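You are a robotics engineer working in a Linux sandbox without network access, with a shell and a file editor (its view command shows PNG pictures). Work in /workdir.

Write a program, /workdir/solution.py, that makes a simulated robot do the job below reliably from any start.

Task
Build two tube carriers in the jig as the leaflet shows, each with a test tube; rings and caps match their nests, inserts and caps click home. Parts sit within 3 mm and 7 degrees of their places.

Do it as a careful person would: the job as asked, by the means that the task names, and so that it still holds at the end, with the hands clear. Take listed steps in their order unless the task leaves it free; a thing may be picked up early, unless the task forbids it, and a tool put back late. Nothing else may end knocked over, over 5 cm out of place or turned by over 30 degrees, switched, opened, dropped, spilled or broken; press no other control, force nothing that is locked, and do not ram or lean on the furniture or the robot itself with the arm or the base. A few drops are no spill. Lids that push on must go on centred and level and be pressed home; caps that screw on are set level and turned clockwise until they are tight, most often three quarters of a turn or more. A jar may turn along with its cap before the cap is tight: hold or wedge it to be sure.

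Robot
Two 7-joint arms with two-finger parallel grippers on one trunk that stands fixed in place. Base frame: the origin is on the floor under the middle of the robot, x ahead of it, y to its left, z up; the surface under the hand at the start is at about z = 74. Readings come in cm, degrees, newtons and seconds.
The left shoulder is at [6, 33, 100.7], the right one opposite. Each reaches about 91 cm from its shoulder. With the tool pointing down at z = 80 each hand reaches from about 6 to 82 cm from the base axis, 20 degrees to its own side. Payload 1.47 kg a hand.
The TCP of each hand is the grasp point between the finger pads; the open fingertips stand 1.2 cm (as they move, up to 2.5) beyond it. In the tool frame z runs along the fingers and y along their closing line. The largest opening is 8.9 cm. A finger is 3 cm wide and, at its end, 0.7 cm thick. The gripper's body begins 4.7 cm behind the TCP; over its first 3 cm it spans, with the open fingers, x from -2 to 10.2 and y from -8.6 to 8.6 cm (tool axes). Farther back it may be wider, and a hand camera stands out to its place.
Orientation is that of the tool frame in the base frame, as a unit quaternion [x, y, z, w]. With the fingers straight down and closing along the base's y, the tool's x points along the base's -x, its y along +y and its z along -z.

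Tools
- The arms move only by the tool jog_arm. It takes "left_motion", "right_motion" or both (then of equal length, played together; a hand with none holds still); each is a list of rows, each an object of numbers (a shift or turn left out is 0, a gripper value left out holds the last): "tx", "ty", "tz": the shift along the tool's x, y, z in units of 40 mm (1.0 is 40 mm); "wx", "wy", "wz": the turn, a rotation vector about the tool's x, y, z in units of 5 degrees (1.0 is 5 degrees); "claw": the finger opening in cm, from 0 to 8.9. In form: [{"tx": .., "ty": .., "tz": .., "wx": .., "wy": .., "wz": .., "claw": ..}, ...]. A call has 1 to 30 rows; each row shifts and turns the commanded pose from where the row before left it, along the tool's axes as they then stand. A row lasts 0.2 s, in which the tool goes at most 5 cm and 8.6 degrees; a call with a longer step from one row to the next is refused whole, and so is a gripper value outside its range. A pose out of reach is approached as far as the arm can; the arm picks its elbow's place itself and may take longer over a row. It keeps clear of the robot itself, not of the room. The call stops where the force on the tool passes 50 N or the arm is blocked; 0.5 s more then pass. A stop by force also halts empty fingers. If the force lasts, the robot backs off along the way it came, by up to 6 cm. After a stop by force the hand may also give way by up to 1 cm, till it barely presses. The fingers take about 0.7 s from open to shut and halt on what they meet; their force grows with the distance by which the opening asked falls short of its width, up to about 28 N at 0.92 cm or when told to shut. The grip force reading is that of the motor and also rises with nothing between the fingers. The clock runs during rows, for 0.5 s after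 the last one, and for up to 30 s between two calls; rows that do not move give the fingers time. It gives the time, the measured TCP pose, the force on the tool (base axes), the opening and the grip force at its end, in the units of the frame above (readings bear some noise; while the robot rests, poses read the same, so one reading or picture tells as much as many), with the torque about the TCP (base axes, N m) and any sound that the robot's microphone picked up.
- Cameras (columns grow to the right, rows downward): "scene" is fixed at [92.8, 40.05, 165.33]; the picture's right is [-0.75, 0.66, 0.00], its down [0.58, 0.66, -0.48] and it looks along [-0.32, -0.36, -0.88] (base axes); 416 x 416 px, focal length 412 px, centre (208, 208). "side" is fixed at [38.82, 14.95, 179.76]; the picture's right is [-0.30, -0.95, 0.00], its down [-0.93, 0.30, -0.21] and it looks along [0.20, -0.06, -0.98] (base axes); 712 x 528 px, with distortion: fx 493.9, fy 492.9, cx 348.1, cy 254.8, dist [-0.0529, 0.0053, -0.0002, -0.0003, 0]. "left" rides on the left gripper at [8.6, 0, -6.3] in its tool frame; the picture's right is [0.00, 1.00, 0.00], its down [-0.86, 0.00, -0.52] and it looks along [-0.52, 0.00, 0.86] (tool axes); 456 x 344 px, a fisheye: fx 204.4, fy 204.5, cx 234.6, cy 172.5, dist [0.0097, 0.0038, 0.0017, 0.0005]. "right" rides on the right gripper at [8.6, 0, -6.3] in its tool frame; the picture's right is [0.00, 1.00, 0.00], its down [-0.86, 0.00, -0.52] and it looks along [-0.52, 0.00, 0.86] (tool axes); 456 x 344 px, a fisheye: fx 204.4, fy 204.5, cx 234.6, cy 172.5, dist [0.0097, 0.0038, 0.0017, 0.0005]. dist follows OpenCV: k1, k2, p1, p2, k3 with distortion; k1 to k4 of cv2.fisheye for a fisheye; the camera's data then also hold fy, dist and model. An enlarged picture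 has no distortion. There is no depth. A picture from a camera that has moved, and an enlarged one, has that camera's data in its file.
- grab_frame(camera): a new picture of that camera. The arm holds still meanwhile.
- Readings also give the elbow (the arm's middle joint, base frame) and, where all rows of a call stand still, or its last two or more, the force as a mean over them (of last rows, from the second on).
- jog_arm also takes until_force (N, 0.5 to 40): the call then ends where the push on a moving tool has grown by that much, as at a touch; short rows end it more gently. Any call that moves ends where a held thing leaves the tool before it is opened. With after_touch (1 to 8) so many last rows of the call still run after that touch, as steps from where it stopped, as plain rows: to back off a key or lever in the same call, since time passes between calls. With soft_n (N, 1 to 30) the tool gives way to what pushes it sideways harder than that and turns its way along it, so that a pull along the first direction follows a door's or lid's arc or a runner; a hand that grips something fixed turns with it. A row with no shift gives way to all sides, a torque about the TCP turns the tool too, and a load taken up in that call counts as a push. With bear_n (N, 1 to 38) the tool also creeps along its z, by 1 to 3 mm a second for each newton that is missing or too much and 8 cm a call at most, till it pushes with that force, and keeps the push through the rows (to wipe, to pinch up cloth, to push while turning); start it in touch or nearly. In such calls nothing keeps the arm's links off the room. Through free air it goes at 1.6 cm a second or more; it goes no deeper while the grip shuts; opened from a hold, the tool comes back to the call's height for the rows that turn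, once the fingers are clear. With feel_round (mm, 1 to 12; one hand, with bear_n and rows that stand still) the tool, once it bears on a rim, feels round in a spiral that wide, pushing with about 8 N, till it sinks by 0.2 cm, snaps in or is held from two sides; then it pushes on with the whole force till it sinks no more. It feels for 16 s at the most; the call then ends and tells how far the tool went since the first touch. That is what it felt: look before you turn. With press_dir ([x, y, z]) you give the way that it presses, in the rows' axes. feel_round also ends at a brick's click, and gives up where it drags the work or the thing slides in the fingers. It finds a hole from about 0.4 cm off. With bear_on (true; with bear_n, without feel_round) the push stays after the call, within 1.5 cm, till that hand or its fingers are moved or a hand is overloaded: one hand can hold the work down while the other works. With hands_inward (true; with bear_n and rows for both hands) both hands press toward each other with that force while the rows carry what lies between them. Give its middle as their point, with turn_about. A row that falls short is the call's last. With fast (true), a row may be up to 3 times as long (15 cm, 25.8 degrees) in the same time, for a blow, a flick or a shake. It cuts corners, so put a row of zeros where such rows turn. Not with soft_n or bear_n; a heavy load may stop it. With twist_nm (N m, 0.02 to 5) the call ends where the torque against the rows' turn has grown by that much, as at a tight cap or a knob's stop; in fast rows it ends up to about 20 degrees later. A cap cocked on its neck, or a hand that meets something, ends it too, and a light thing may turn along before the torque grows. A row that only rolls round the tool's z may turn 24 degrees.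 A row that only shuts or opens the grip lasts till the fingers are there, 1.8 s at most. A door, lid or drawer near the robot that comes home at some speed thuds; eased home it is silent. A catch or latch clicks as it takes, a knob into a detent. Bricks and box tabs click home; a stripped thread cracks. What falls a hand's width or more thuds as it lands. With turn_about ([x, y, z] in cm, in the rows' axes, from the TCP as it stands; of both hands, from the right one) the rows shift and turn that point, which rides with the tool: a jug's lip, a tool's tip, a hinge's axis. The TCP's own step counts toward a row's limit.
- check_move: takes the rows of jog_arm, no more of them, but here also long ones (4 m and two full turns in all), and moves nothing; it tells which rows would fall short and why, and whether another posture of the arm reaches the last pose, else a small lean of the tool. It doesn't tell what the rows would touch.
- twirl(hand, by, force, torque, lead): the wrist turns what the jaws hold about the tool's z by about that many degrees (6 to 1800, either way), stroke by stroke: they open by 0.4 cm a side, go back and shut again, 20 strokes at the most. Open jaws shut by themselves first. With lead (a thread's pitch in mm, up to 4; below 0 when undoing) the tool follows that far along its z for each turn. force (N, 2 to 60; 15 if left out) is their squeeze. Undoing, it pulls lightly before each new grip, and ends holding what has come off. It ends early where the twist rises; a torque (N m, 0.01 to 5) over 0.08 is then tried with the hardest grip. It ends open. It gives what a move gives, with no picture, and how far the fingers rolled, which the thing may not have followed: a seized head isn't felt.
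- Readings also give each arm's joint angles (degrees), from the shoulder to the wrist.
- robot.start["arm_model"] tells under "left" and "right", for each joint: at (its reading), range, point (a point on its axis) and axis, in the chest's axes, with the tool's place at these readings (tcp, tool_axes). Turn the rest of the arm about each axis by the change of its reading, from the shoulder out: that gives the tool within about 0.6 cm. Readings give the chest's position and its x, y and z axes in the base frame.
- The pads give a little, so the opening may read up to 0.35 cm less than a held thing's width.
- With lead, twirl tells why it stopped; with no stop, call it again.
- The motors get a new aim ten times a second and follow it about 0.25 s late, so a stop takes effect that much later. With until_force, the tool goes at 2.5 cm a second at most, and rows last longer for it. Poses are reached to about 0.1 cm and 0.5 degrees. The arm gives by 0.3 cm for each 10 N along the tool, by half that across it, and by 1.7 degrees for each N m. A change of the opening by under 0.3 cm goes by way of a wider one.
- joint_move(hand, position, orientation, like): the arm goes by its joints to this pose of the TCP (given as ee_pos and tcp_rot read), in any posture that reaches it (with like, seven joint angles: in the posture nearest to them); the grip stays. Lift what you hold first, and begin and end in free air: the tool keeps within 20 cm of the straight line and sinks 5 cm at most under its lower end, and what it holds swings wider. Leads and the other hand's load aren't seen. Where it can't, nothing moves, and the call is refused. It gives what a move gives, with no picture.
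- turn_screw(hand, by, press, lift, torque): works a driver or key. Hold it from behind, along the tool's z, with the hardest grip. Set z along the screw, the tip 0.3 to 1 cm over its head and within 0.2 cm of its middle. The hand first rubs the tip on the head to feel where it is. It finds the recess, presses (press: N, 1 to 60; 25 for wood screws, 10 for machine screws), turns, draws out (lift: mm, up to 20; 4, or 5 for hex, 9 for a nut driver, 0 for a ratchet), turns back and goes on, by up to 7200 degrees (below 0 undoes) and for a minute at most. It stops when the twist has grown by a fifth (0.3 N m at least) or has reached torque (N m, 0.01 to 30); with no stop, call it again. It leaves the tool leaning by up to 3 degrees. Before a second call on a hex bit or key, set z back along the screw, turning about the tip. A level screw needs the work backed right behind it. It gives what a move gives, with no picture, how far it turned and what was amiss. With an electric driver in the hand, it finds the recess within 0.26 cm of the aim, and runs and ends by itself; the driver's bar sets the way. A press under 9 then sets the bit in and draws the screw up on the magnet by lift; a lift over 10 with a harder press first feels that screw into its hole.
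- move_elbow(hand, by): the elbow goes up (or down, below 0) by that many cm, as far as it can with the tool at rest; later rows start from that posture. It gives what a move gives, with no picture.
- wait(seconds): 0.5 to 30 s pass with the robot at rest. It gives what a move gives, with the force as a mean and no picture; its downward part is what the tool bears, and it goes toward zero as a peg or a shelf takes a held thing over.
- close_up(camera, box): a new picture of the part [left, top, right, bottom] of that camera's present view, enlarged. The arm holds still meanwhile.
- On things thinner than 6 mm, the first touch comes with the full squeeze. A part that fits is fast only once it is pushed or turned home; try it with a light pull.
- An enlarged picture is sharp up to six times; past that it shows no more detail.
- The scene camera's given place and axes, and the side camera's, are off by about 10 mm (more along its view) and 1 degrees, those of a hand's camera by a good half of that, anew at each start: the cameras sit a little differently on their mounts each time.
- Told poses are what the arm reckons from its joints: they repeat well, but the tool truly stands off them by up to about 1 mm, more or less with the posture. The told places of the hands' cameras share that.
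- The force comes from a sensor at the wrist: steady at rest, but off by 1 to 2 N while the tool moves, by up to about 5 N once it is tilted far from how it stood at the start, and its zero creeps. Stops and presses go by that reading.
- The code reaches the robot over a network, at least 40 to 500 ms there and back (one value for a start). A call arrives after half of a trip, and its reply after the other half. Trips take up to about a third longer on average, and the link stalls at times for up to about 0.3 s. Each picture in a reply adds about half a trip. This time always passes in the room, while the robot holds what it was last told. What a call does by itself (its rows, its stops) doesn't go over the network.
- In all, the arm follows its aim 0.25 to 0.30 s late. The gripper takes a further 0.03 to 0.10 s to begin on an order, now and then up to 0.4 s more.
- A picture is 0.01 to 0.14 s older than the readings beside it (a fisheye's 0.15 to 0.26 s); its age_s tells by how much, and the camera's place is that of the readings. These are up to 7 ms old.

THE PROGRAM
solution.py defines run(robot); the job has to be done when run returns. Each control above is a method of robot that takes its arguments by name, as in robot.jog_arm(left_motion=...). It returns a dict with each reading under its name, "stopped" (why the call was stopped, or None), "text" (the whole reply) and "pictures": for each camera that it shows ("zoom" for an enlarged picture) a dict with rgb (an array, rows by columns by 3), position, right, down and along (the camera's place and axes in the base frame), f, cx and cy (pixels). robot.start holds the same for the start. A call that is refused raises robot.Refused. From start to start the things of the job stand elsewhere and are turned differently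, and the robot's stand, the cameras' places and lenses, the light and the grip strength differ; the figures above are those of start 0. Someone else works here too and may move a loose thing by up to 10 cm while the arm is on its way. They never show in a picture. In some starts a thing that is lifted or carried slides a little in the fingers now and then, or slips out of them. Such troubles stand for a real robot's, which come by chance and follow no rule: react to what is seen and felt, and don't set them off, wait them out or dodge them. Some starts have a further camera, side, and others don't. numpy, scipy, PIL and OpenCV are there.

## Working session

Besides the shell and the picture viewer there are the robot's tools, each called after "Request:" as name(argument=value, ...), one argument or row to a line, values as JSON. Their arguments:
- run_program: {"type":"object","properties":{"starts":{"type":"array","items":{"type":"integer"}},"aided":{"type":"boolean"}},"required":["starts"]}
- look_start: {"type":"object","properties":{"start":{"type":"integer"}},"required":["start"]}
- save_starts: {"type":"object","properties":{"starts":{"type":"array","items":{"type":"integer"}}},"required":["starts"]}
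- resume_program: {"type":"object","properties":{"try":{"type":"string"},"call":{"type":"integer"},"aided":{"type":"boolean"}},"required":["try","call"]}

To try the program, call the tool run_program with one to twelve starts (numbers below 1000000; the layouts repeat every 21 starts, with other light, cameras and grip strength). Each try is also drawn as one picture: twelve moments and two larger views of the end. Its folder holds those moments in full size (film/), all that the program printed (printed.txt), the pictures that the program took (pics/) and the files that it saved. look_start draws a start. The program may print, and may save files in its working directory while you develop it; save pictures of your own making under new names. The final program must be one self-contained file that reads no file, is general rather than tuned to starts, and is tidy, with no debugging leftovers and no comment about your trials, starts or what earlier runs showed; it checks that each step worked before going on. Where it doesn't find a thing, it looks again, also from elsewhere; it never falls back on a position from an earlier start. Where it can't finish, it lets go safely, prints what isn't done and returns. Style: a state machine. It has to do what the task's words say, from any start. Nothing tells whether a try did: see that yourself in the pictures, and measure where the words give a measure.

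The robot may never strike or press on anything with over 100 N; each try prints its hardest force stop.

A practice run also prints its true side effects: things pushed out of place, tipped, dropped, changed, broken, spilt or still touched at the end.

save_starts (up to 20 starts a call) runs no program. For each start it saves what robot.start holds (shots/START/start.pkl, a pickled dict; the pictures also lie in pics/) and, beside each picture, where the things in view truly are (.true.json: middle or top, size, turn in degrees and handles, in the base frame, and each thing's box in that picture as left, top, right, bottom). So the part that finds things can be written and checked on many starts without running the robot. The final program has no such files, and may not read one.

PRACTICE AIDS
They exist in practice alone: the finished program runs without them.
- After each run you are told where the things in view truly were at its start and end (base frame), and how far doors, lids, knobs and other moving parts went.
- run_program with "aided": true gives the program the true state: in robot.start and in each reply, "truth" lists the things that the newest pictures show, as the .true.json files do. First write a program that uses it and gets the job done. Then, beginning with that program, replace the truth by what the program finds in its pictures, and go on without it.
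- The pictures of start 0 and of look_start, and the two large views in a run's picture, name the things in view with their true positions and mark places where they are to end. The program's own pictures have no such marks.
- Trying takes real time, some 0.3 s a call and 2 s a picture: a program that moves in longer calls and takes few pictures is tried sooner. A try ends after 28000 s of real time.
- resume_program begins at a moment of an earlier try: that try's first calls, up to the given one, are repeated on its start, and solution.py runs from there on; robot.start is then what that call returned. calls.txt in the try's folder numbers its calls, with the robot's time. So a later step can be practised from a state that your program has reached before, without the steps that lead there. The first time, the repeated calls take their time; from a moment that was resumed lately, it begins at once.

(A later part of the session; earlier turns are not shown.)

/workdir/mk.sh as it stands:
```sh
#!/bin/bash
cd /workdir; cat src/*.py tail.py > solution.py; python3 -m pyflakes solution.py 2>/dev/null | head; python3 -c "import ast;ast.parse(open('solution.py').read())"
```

View /workdir/v/a.png

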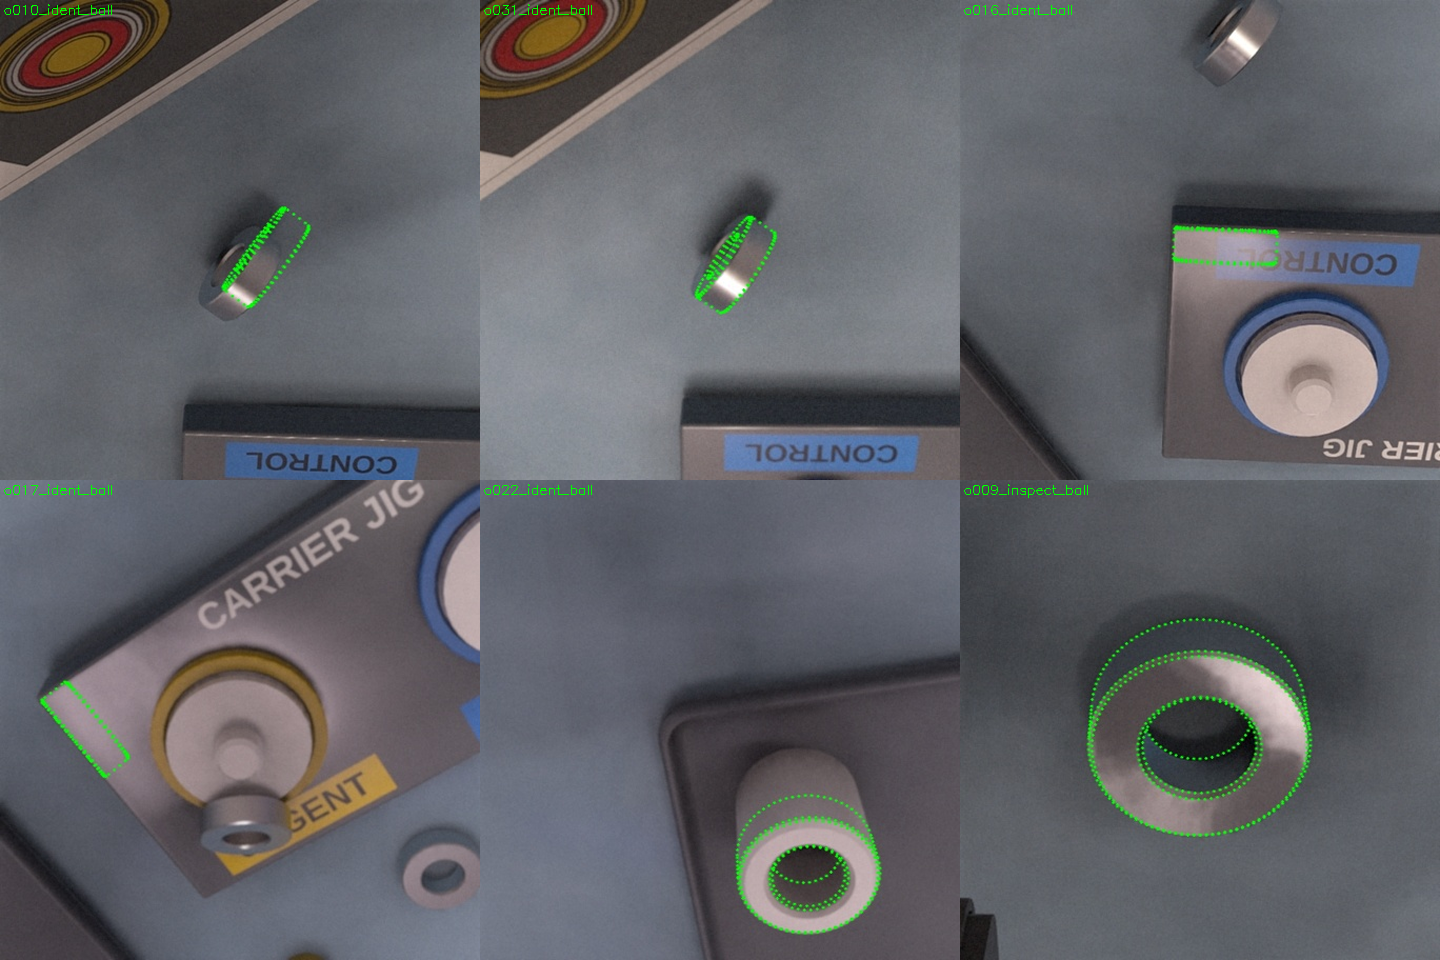

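```bash
cd /workdir && cat idtest.py dev.py ed.py mont.py; ls runs/01[789]*/o*.pkl | wc -l; for s in 57 2 3; do python3 lg.py runs/019_start$s | cut -c1-170 | grep -v "^CARRY>\|^LOOK_ROUND\|until_force\|^SET_DOWN" | head -42; done
```

```text
from plantest import *
TN={v:k for k,v in NAME.items()}
BN={}
def case(f):
    d=pickle.load(open(f,'rb'));r=os.path.dirname(f)
    if r not in BN: BN[r]=bench_of(r)
    b=BN[r];b.loose=[];b.holders=[Solid({'nest':NEST,'holder':HOLDER}.get(n) or KINDS[n].shape,p,a) for n,p,a in d['known'] if n!='nest']
    v=View(d['pic'],Camera(d['mount'],d['tc']),[Block(**x) for x in d['blockers']]);k=KINDS[d['kind']]
    T=[t for t in d['truth'] if t['name']==TN[k.name] and v.shows(np.array([t['centre']],float),margin=20)[0] and not any(s.shape is k.shape and apart(s.middle,np.array(t['centre']))<1 for s in b.holders)]
    return v,b,k,d['colour'],d['place'],T
def verdict(k,s,T):
    for t in T:
        tl=angle_between(s.axis,UP);e=min(abs(tl-t['tilt']),abs(180-tl-t['tilt']) if k.symmetric else 999)
        if np.linalg.norm(s.middle-t['centre'])<0.8 and e<14: return 'TRUE '
        if np.linalg.norm(s.middle-t['centre'])<3: return 'near '
    return 'false' if T else 'none '
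if __name__=='__main__':
    F=sorted(glob.glob('runs/018_*/o*.pkl'));F=[f for f in F if not('start10' in f and int(f[-7:-4])>80) and not(('start57' in f or 'start16' in f) and int(f[-7:-4])>24)]
    out=[]
    for f in F[int(sys.argv[1])::2]:
        v,b,k,c,p,T=case(f);t=time.time();bl=b.blockers(p);g=locate_anyhow(v,b,k,c,p,4.0,bl)
        if g.quality>0: print(f[14:-4],k.name[:6],verdict(k,g.solid,T),f'q{g.quality:.2f} v{g.in_view:.1f} out{standing_out(v,g.solid):.2f} sm{smoothness(v,g.solid,bl):.2f} edge{abs(g.solid.axis@unit(v.eye-g.solid.middle)):.2f} {time.time()-t:.0f}s',flush=True)
import glob,pickle,json,os,time
exec(''.join(open(f).read() for f in sorted(glob.glob('/workdir/src/*.py'))))
from mont import mont
def draw(view,solids,blockers=(),k=2,crop=None,gamma=0.7):
    im=((view.rgb[:,:,::-1]/255.)**gamma*255).astype(np.uint8); im=cv2.resize(im,None,fx=k,fy=k,interpolation=cv2.INTER_CUBIC)
    al=[]
    for s in solids:
        p,n,w,_=outline(view,s,[b for b in blockers if b is not s],7/k*2)
        for q,ww in zip((view.project(p)+.5)*k-.5,w):
            cv2.circle(im,tuple(int(x) for x in np.round(q*16)),14,(0,255,0) if ww>.45 else (255,255,0),-1,cv2.LINE_AA,4); al.append(q)
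    if crop and al:
        al=np.array(al);c=(al.min(0)+al.max(0))/2;h=(al.max(0)-al.min(0)).max()/2*crop
        x0,y0=np.maximum(c-h,0).astype(int);x1,y1=(c+h).astype(int);im=im[y0:y1,x0:x1]
    return im
def sub(f,a,b,n=1):
    s=open(f).read(); assert a in s,(f,a); open(f,'w').write(s.replace(a,b,n))
def cut(f,a,b,new=''):
    s=open(f).read(); i=s.index(a); j=s.index(b,i) if b else len(s); open(f,'w').write(s[:i]+new+s[j:])
HEAD,SH,P,V,H,BE,S,L,B=['src/'+x+'.py' for x in '10_head 20_shape 25_parts 30_view 40_hand 50_bench 55_search 60_plan 70_builder'.split()];T='tail.py'
import sys,cv2,numpy as np
def mont(ims,out='v/a.png',cols=4,size=400,labels=None):
    t=[]
    for i,im in enumerate(ims):
        name=None
        if isinstance(im,str): name=im.split('/')[-1][:-4]; im=cv2.imread(im)
        if labels: name=labels[i]
        k=size/max(im.shape[:2]); im=cv2.resize(im,None,fx=k,fy=k,interpolation=cv2.INTER_AREA if k<1 else cv2.INTER_CUBIC)
        if name: cv2.putText(im,str(name),(3,14),0,0.45,(0,255,0),1)
        t.append(im)
    H=max(i.shape[0] for i in t)
    u=[]
    for im in t:
        c=np.zeros((H,size,3),np.uint8); c[:im.shape[0],:im.shape[1]]=im[:,:size]; u.append(c)
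    while len(u)%cols: u.append(np.zeros_like(u[0]))
    cv2.imwrite(out,np.vstack([np.hstack(u[i:i+cols]) for i in range(0,len(u),cols)]))
if __name__=='__main__': mont(sys.argv[3:],cols=int(sys.argv[1]),size=int(sys.argv[2]))
357
== runs/019_start57
CHOOSE>INSPECT t170 white foot blue left w1.2 cost 1.1 at [59.2,26.3,74.4] tw 10 tilt 0 op 1.5 put tw 0 tilt -0 
  IDENT o005 foot at [59.2,26.3,75.2] -> q0.78 [59.0,26.1,75.2] [0.0,0.0,1.0] TRUE [59.1,26.1,75.3] tilt 0 yaw 104.0
INSPECT>GRASP t189 cpu13 j3 -9 o006 q0.53 v1.0 d[0.16,0.15,0.03] a0.0 
     {} rel [2.41,-0.09,3.67] F [-0.5,-0.3,-0.1] w 0.0 the held thing left the tool; the commanded pose is now the measured one 
  IDENT o007 foot at [34.8,-11.7,75.0] -> q0.75 [34.4,-11.8,74.8] [0.0,0.0,1.0] TRUE [34.5,-11.8,74.9] tilt 0 yaw -164.0
SEARCH>CHOOSE t254 cpu132 j3 26 missing {} holders 2 
CHOOSE>INSPECT t326 steel ballast ring yellow right w2.5 cost 0.9 at [34.3,7.4,74.0] tw -0 tilt 0 op 1.5 put tw 0 tilt 0 
INSPECT>GRASP t343 o014 q0.71 v1.0 d[0.21,0.05,0.03] a0.0 
  STRESS ('ballast ring', 12) carry
SEARCH>CHOOSE t359 missing {} holders 2 
CHOOSE>INSPECT t448 white body blue right w3.2 cost 0.2 at [50.7,12.8,74.4] tw -0 tilt 0 op 1.5 put tw 0 tilt 0 
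  IDENT o024 body at [50.7,12.8,76.2] -> q0.04 [52.2,13.5,77.5] [-1.0,-0.05,-0.08] TRUE [55.3,14.6,76.2] tilt 0 yaw -112.0
INSPECT>LOOK_ROUND t459 o025 q0.00 v1.0 d[-0.33,0.56,0.01] a0.0 
SEARCH>CHOOSE t479 missing {} holders 2 
CHOOSE>INSPECT t479 white body blue right w3.2 cost 0.0 at [55.4,14.7,74.4] tw 0 tilt 0 op 1.5 put tw -0 tilt 0 
INSPECT>GRASP t493 o026 q0.69 v1.0 d[0.14,0.05,0.04] a0.0 
  STRESS ('body', 9) tumble
CHECK>CHOOSE t509 o027 q0.60 v0.9 d[-0.34,-0.21,-0.26] a1.3 
CHOOSE>INSPECT t533 blue marker ring blue right w3.8 cost 1.2 at [57.3,-39.5,74.0] tw -80 tilt 0 op 1.5 put tw -0 tilt -0 
INSPECT>GRASP t540 o031 q0.60 v1.0 d[-0.01,0.02,0.02] a0.0 
ALIGN>CARRY t551 o032 q0.76 v1.0 d[0.07,0.04,0.02] a0.5 | q0.21 v1.0 d[-0.47,-0.05,0.0] a0.0 
CHOOSE>REVIEW t561  
REVIEW>SEARCH t568 o033 q0.79 v0.6 d[-0.02,-0.03,0.0] a0.4 | q0.65 v0.6 d[-0.02,-0.04,-0.02] a0.3 | q0.51 v0.6 d[0.07,0.59,-0.01] a0.7 | q0.64 v0.9 d[-0.06,-0.02,0.07] a0
  IDENT o034 body at [50.7,1.4,75.6] -> q0.88 [50.6,1.3,75.6] [-0.06,1.0,0.0] TRUE [50.7,1.4,75.6] tilt 90 yaw -176.0
SEARCH>CHOOSE t601 cpu88 j3 4 missing {} holders 2 
CHOOSE>INSPECT t601 white body blue right w3.3 cost 3.6 at [50.7,-0.5,75.6] ax [-0.1,1.0,0.0] tw 54 tilt 32 op 1.5 put tw 0 tilt -58 
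  IDENT o035 body at [50.6,1.3,75.6] -> q0.60 [50.7,1.2,75.6] [-0.06,1.0,-0.0] TRUE [50.7,1.4,75.6] tilt 90 yaw -176.0
INSPECT>GRASP t621 cpu20 j3 4 o036 q0.61 v1.0 d[-0.01,0.09,0.07] a0.2 
ALIGN>SEAT t653 o037 q0.87 v1.0 d[-0.09,-0.02,0.21] a0.4 | q0.77 v0.9 d[0.0,0.07,0.01] a0.1 
  STRESS ('body', 8) seat
SEAT>LOOK_ROUND
  IDENT o038 body at [36.1,-5.8,75.6] -> q0.89 [36.2,-5.9,75.6] [0.91,-0.41,0.0] TRUE [36.3,-5.8,75.6] tilt 90 yaw 66.0
SEARCH>CHOOSE t699 cpu92 j3 -25 missing {} holders 2 
CHOOSE>INSPECT t699 white body blue left w3.3 cost 3.6 at [34.6,-5.2,75.6] ax [0.9,-0.4,0.0] tw 27 tilt 32 op 1.5 put tw 0 tilt -58 
  IDENT o039 body at [36.2,-5.9,75.6] -> q0.67 [36.2,-5.8,75.6] [0.91,-0.41,0.0] TRUE [36.3,-5.8,75.6] tilt 90 yaw 66.0
INSPECT>GRASP t725 cpu22 j3 1 o040 q0.63 v1.0 d[-0.05,-0.1,0.07] a0.1 
     {} rel [6.37,-0.62,2.04] F [-1.1,-1.3,-1.0] w 0.0 the held thing left the tool; the commanded pose is now the measured one 
  IDENT o041 body at [44.2,-2.7,75.0] -> q0.36 [47.5,-5.5,78.1] [0.61,-0.56,0.56] TRUE [56.3,-6.0,78.4] tilt 0 yaw -50.0
  IDENT o042 body at [48.3,-6.5,76.7] -> q0.47 [48.7,-6.9,78.1] [0.53,-0.39,0.75] TRUE [56.3,-6.0,78.4] tilt 0 yaw -50.0
  IDENT o043 body at [51.3,-3.9,77.3] -> q0.43 [48.3,-6.4,78.0] [0.84,-0.22,0.5] TRUE [56.3,-6.0,78.4] tilt 0 yaw -50.0
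  IDENT o044 body at [56.3,-6.1,76.7] -> q0.34 [57.6,-6.9,80.5] [0.74,-0.54,0.4] TRUE [56.3,-6.0,78.4] tilt 0 yaw -50.0
== runs/019_start2
CHOOSE>INSPECT t151 white foot blue left w1.2 cost 2.5 at [56.2,27.7,74.4] tw -79 tilt 0 op 1.5 put tw 0 tilt -0 
INSPECT>GRASP t157 o005 q0.63 v1.0 d[-0.01,0.06,0.03] a0.0 
ALIGN>CARRY t166 o006 q0.34 v0.4 d[0.06,-0.04,0.05] a0.9 
CHOOSE>INSPECT t298 blue marker ring blue left w3.8 cost 0.7 at [42.1,7.2,74.0] tw -0 tilt 0 op 1.5 put tw 0 tilt -0 
INSPECT>GRASP t305 o022 q0.71 v1.0 d[-0.04,-0.01,0.06] a0.0 
  STRESS ('marker ring', 8) tumble
     {} rel [16.72,4.46,8.08] F [0.4,-0.3,0.2] w 4.44  {'heard': 'thud'}
SEARCH>CHOOSE t324 missing {} holders 2 
CHOOSE>INSPECT t391 red insert yellow left w2.6 cost 0.0 at [52.7,-17.6,74.4] tw 0 tilt 0 op 1.5 put tw -0 tilt -0 
INSPECT>GRASP t402 o029 q0.64 v1.0 d[0.03,0.01,0.04] a0.0 
  STRESS ('insert', 6) carry
  IDENT o030 insert at [50.7,-18.7,75.6] -> q0.83 [50.8,-18.8,75.6] [-0.74,-0.66,0.13] TRUE [50.8,-18.8,75.5] tilt 82 yaw -48.0
SEARCH>CHOOSE t438 cpu20 j3 16 missing {} holders 2 
CHOOSE>INSPECT t486 red insert blue right w3.5 cost 24.6 at [52.1,-17.6,75.3] ax [-0.7,-0.7,0.1] tw -65 tilt 8 op 1.5 put tw 20 tilt 8 nest False 
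INSPECT>GRASP t492 o035 q0.77 v1.0 d[-0.05,0.01,0.07] a1.1 
CHOOSE>INSPECT t508 red insert blue right w2.7 cost 11.5 at [36.7,-16.8,74.9] ax [0.7,-0.7,0.2] tw -67 tilt 24 op 1.5 put tw -42 tilt -57 nest False 
INSPECT>GRASP t517 o036 q0.78 v1.0 d[-0.06,0.02,0.12] a1.7 
CHOOSE>INSPECT t532 red insert blue left w2.6 cost 0.0 at [38.0,-18.0,74.0] tw 0 tilt 0 op 1.5 put tw 0 tilt -0 
INSPECT>GRASP t542 o037 q0.74 v1.0 d[0.03,-0.0,0.04] a0.0 
  STRESS ('insert', 5) carry
  IDENT o038 insert at [36.7,-15.6,75.2] -> q0.85 [36.7,-15.7,75.2] [0.09,0.99,0.13] TRUE [36.7,-15.7,75.1] tilt 82 yaw -5.0
SEARCH>CHOOSE t576 cpu19 j3 -38 missing {} holders 2 
CHOOSE>INSPECT t576 red insert blue right w2.7 cost 10.8 at [36.6,-17.4,74.9] ax [0.1,1.0,0.1] tw 53 tilt 24 op 1.5 put tw -42 tilt -58 nest False 
INSPECT>GRASP t598 o039 q0.81 v1.0 d[-0.04,0.0,0.04] a0.2 
CHOOSE>INSPECT t644 white tube yellow right w1.3 cost 0.0 at [70.9,-38.7,74.0] tw 0 tilt 0 op 1.5 put tw -0 tilt -0 
INSPECT>GRASP t659 o043 q0.63 v1.0 d[0.02,0.12,0.01] a0.0 
  STRESS ('tube', 4) tumble
     {} rel [-6.84,18.58,8.98] F [0.4,-0.9,0.3] w 1.96  {'heard': 'thud'}
  IDENT o044 tube at [67.7,-26.1,74.6] -> q0.63 [66.1,-26.0,75.9] [0.97,-0.05,-0.24] TRUE [67.8,-26.1,75.4] tilt 76 yaw -61.0
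SEARCH>CHOOSE t708 cpu34 j3 8 missing {} holders 2 
CHOOSE>INSPECT t740 white tube blue right w1.3 cost 22.6 at [62.5,-25.8,76.9] ax [1.0,-0.1,-0.2] tw -9 tilt 0 op 1.5 put tw 9 tilt 0 nest False 
  IDENT o048 tube at [66.1,-26.0,75.9] -> q0.35 [65.8,-26.0,75.7] [0.98,-0.03,0.2] TRUE [67.8,-26.1,75.4] tilt 76 yaw -61.0
INSPECT>GRASP t744 o049 q0.55 v1.0 d[-0.02,0.01,-0.06] a1.0 
CHOOSE>INSPECT t765 white tube blue right w1.3 cost 3.8 at [43.4,-8.5,74.6] ax [0.7,0.7,0.0] tw 9 tilt 32 op 1.5 put tw 0 tilt -58 
  IDENT o050 tube at [46.1,-5.9,74.6] -> q0.24 [51.8,-0.8,78.2] [-0.33,-0.09,-0.94] TRUE [47.4,-4.7,74.6] tilt 90 yaw -46.0
INSPECT>GRASP t768 o051 q0.57 v1.0 d[0.05,0.09,0.01] a0.1 
ALIGN>CARRY t782 o052 q0.61 v0.9 d[-1.52,0.03,0.05] a12.8 | q0.68 v0.8 d[-0.06,0.04,0.01] a0.1 
ALIGN>SEAT t786 o053 q0.67 v0.9 d[0.03,0.06,0.03] a0.2 | q0.67 v1.0 d[-0.07,0.09,0.01] a0.0 
  STRESS ('tube', 3) seat
CHECK>LOOK_ROUND t796 o054 q0.00 v0.0 d[0.0,0.0,0.0] a0.0 
  IDENT o055 tube at [67.9,7.2,74.6] -> q0.55 [67.9,7.3,74.7] [0.84,0.54,0.03] TRUE [67.8,7.2,74.6] tilt 90 yaw 123.0
== runs/019_start3
CHOOSE>INSPECT t163 white foot blue left w1.2 cost 1.2 at [64.0,24.2,74.4] tw 10 tilt 0 op 1.5 put tw 0 tilt -0 
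INSPECT>GRASP t200 o003 q0.67 v1.0 d[0.09,0.01,0.03] a0.0 
  STRESS ('foot', 14) carry
SEARCH>CHOOSE t219 missing {} holders 2 
CHOOSE>INSPECT t251 white foot yellow left w1.2 cost 1.2 at [51.0,23.3,74.4] tw 10 tilt 0 op 1.5 put tw -0 tilt -0 
INSPECT>GRASP t257 o007 q0.68 v1.0 d[0.12,0.02,0.03] a0.0 
  STRESS ('foot', 13) carry
SEARCH>CHOOSE t276 missing {} holders 2 
CHOOSE>INSPECT t396 white body blue left w3.2 cost 0.2 at [67.1,9.2,74.0] tw -30 tilt 0 op 1.5 put tw -0 tilt 0 
INSPECT>GRASP t401 o020 q0.57 v1.0 d[-0.04,0.02,0.04] a0.0 
ALIGN>SEAT t411 o021 q0.67 v1.0 d[-0.04,0.03,0.07] a0.1 | q0.67 v0.9 d[-0.11,0.01,0.0] a0.0 
  STRESS ('body', 9) seat
CHECK>LOOK_ROUND t420 o022 q0.29 v1.0 d[-0.49,-0.06,0.01] a0.3 
  IDENT o023 body at [47.4,8.2,75.6] -> q0.91 [47.4,8.1,75.6] [0.66,-0.75,0.0] TRUE [47.4,8.1,75.6] tilt 90 yaw -139.0
SEARCH>CHOOSE t461 cpu89 j3 -10 missing {} holders 2 
CHOOSE>INSPECT t489 white body blue left w3.3 cost 14.7 at [46.2,9.5,75.6] ax [0.7,-0.8,0.0] tw -17 tilt 16 op 1.5 put tw 0 tilt -58 nest False 
INSPECT>GRASP t495 o025 q0.83 v1.0 d[-0.01,-0.0,0.05] a0.1 
CHOOSE>INSPECT t542 yellow marker ring yellow left w3.8 cost 0.7 at [47.0,-6.7,74.0] tw -10 tilt 0 op 1.5 put tw 0 tilt -0 
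INSPECT>GRASP t548 o029 q0.79 v1.0 d[-0.04,-0.05,0.05] a0.0 
ALIGN>SEAT t557 o030 q0.76 v0.9 d[0.03,0.04,-0.03] a0.6 | q0.65 v1.0 d[-0.11,-0.01,0.02] a0.1 
  STRESS ('marker ring', 8) seat
CHECK>LOOK_ROUND t567 o031 q0.53 v0.6 d[-0.62,-0.06,-0.13] a1.7 
SEARCH>CHOOSE t573 missing {} holders 2 
CHOOSE>INSPECT t620 yellow marker ring yellow right w3.8 cost 0.8 at [49.2,7.9,74.0] tw -30 tilt 0 op 1.5 put tw -0 tilt -0 
INSPECT>GRASP t626 o036 q0.74 v1.0 d[0.02,0.05,0.05] a0.0 
  STRESS ('marker ring', 7) tumble
CHECK>LOOK_ROUND t644 o037 q0.00 v0.0 d[0.0,0.0,0.0] a0.0 
  IDENT o038 marker ring at [57.7,6.0,76.7] -> q0.42 [58.0,6.2,76.4] [0.04,0.1,0.99] TRUE [52.6,2.1,75.6] tilt 143 yaw -156.0
  IDENT o039 marker ring at [57.7,-2.0,76.7] -> q0.00 [57.7,-2.0,77.2] [0.0,0.0,1.0] TRUE [57.9,-2.0,77.1] tilt 0 yaw 165.0
  IDENT o040 marker ring at [52.5,1.8,74.5] -> q0.66 [52.5,2.1,75.5] [-0.6,-0.0,0.8] TRUE [52.6,2.1,75.6] tilt 143 yaw -156.0
SEARCH>CHOOSE t708 cpu78 j3 22 missing {} holders 2 
CHOOSE>INSPECT t826 red insert yellow right w2.6 cost 0.0 at [68.6,-22.3,74.0] tw -20 tilt 0 op 1.5 put tw -0 tilt 0 
INSPECT>GRASP t833 o046 q0.72 v1.0 d[0.03,0.14,0.05] a0.0 
  STRESS ('insert', 6) tumble
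     {} rel [-14.04,23.25,11.1] F [-1.5,-0.8,-1.0] w 3.29  {'heard': 'thud'}
  IDENT o047 insert at [64.7,-20.7,76.2] -> q0.84 [64.9,-20.7,76.5] [-0.0,-0.0,-1.0] TRUE [64.8,-20.7,76.2] tilt 180 yaw 88.0
SEARCH>CHOOSE t872 cpu22 j3 7 missing {} holders 2 
CHOOSE>INSPECT t911 red insert blue right w1.8 cost 24.0 at [64.9,-20.7,78.2] ax [-0.0,-0.0,-1.0] tw -30 tilt 8 op 1.5 put tw -43 tilt -57 nest False 
INSPECT>GRASP t922 o051 q0.92 v1.0 d[0.02,0.07,-0.11] a0.3 
CHOOSE>INSPECT t937 red insert blue left w2.7 cost 10.5 at [36.3,-17.6,74.9] ax [1.0,-0.3,0.2] tw 42 tilt 24 op 1.5 put tw -0 tilt -57 nest False 
INSPECT>CHOOSE t947 o052 q0.86 v1.0 d[1.23,0.43,0.07] a2.2 
```

```bash
cd /workdir && ./mk.sh
```

```text
(no output)
```

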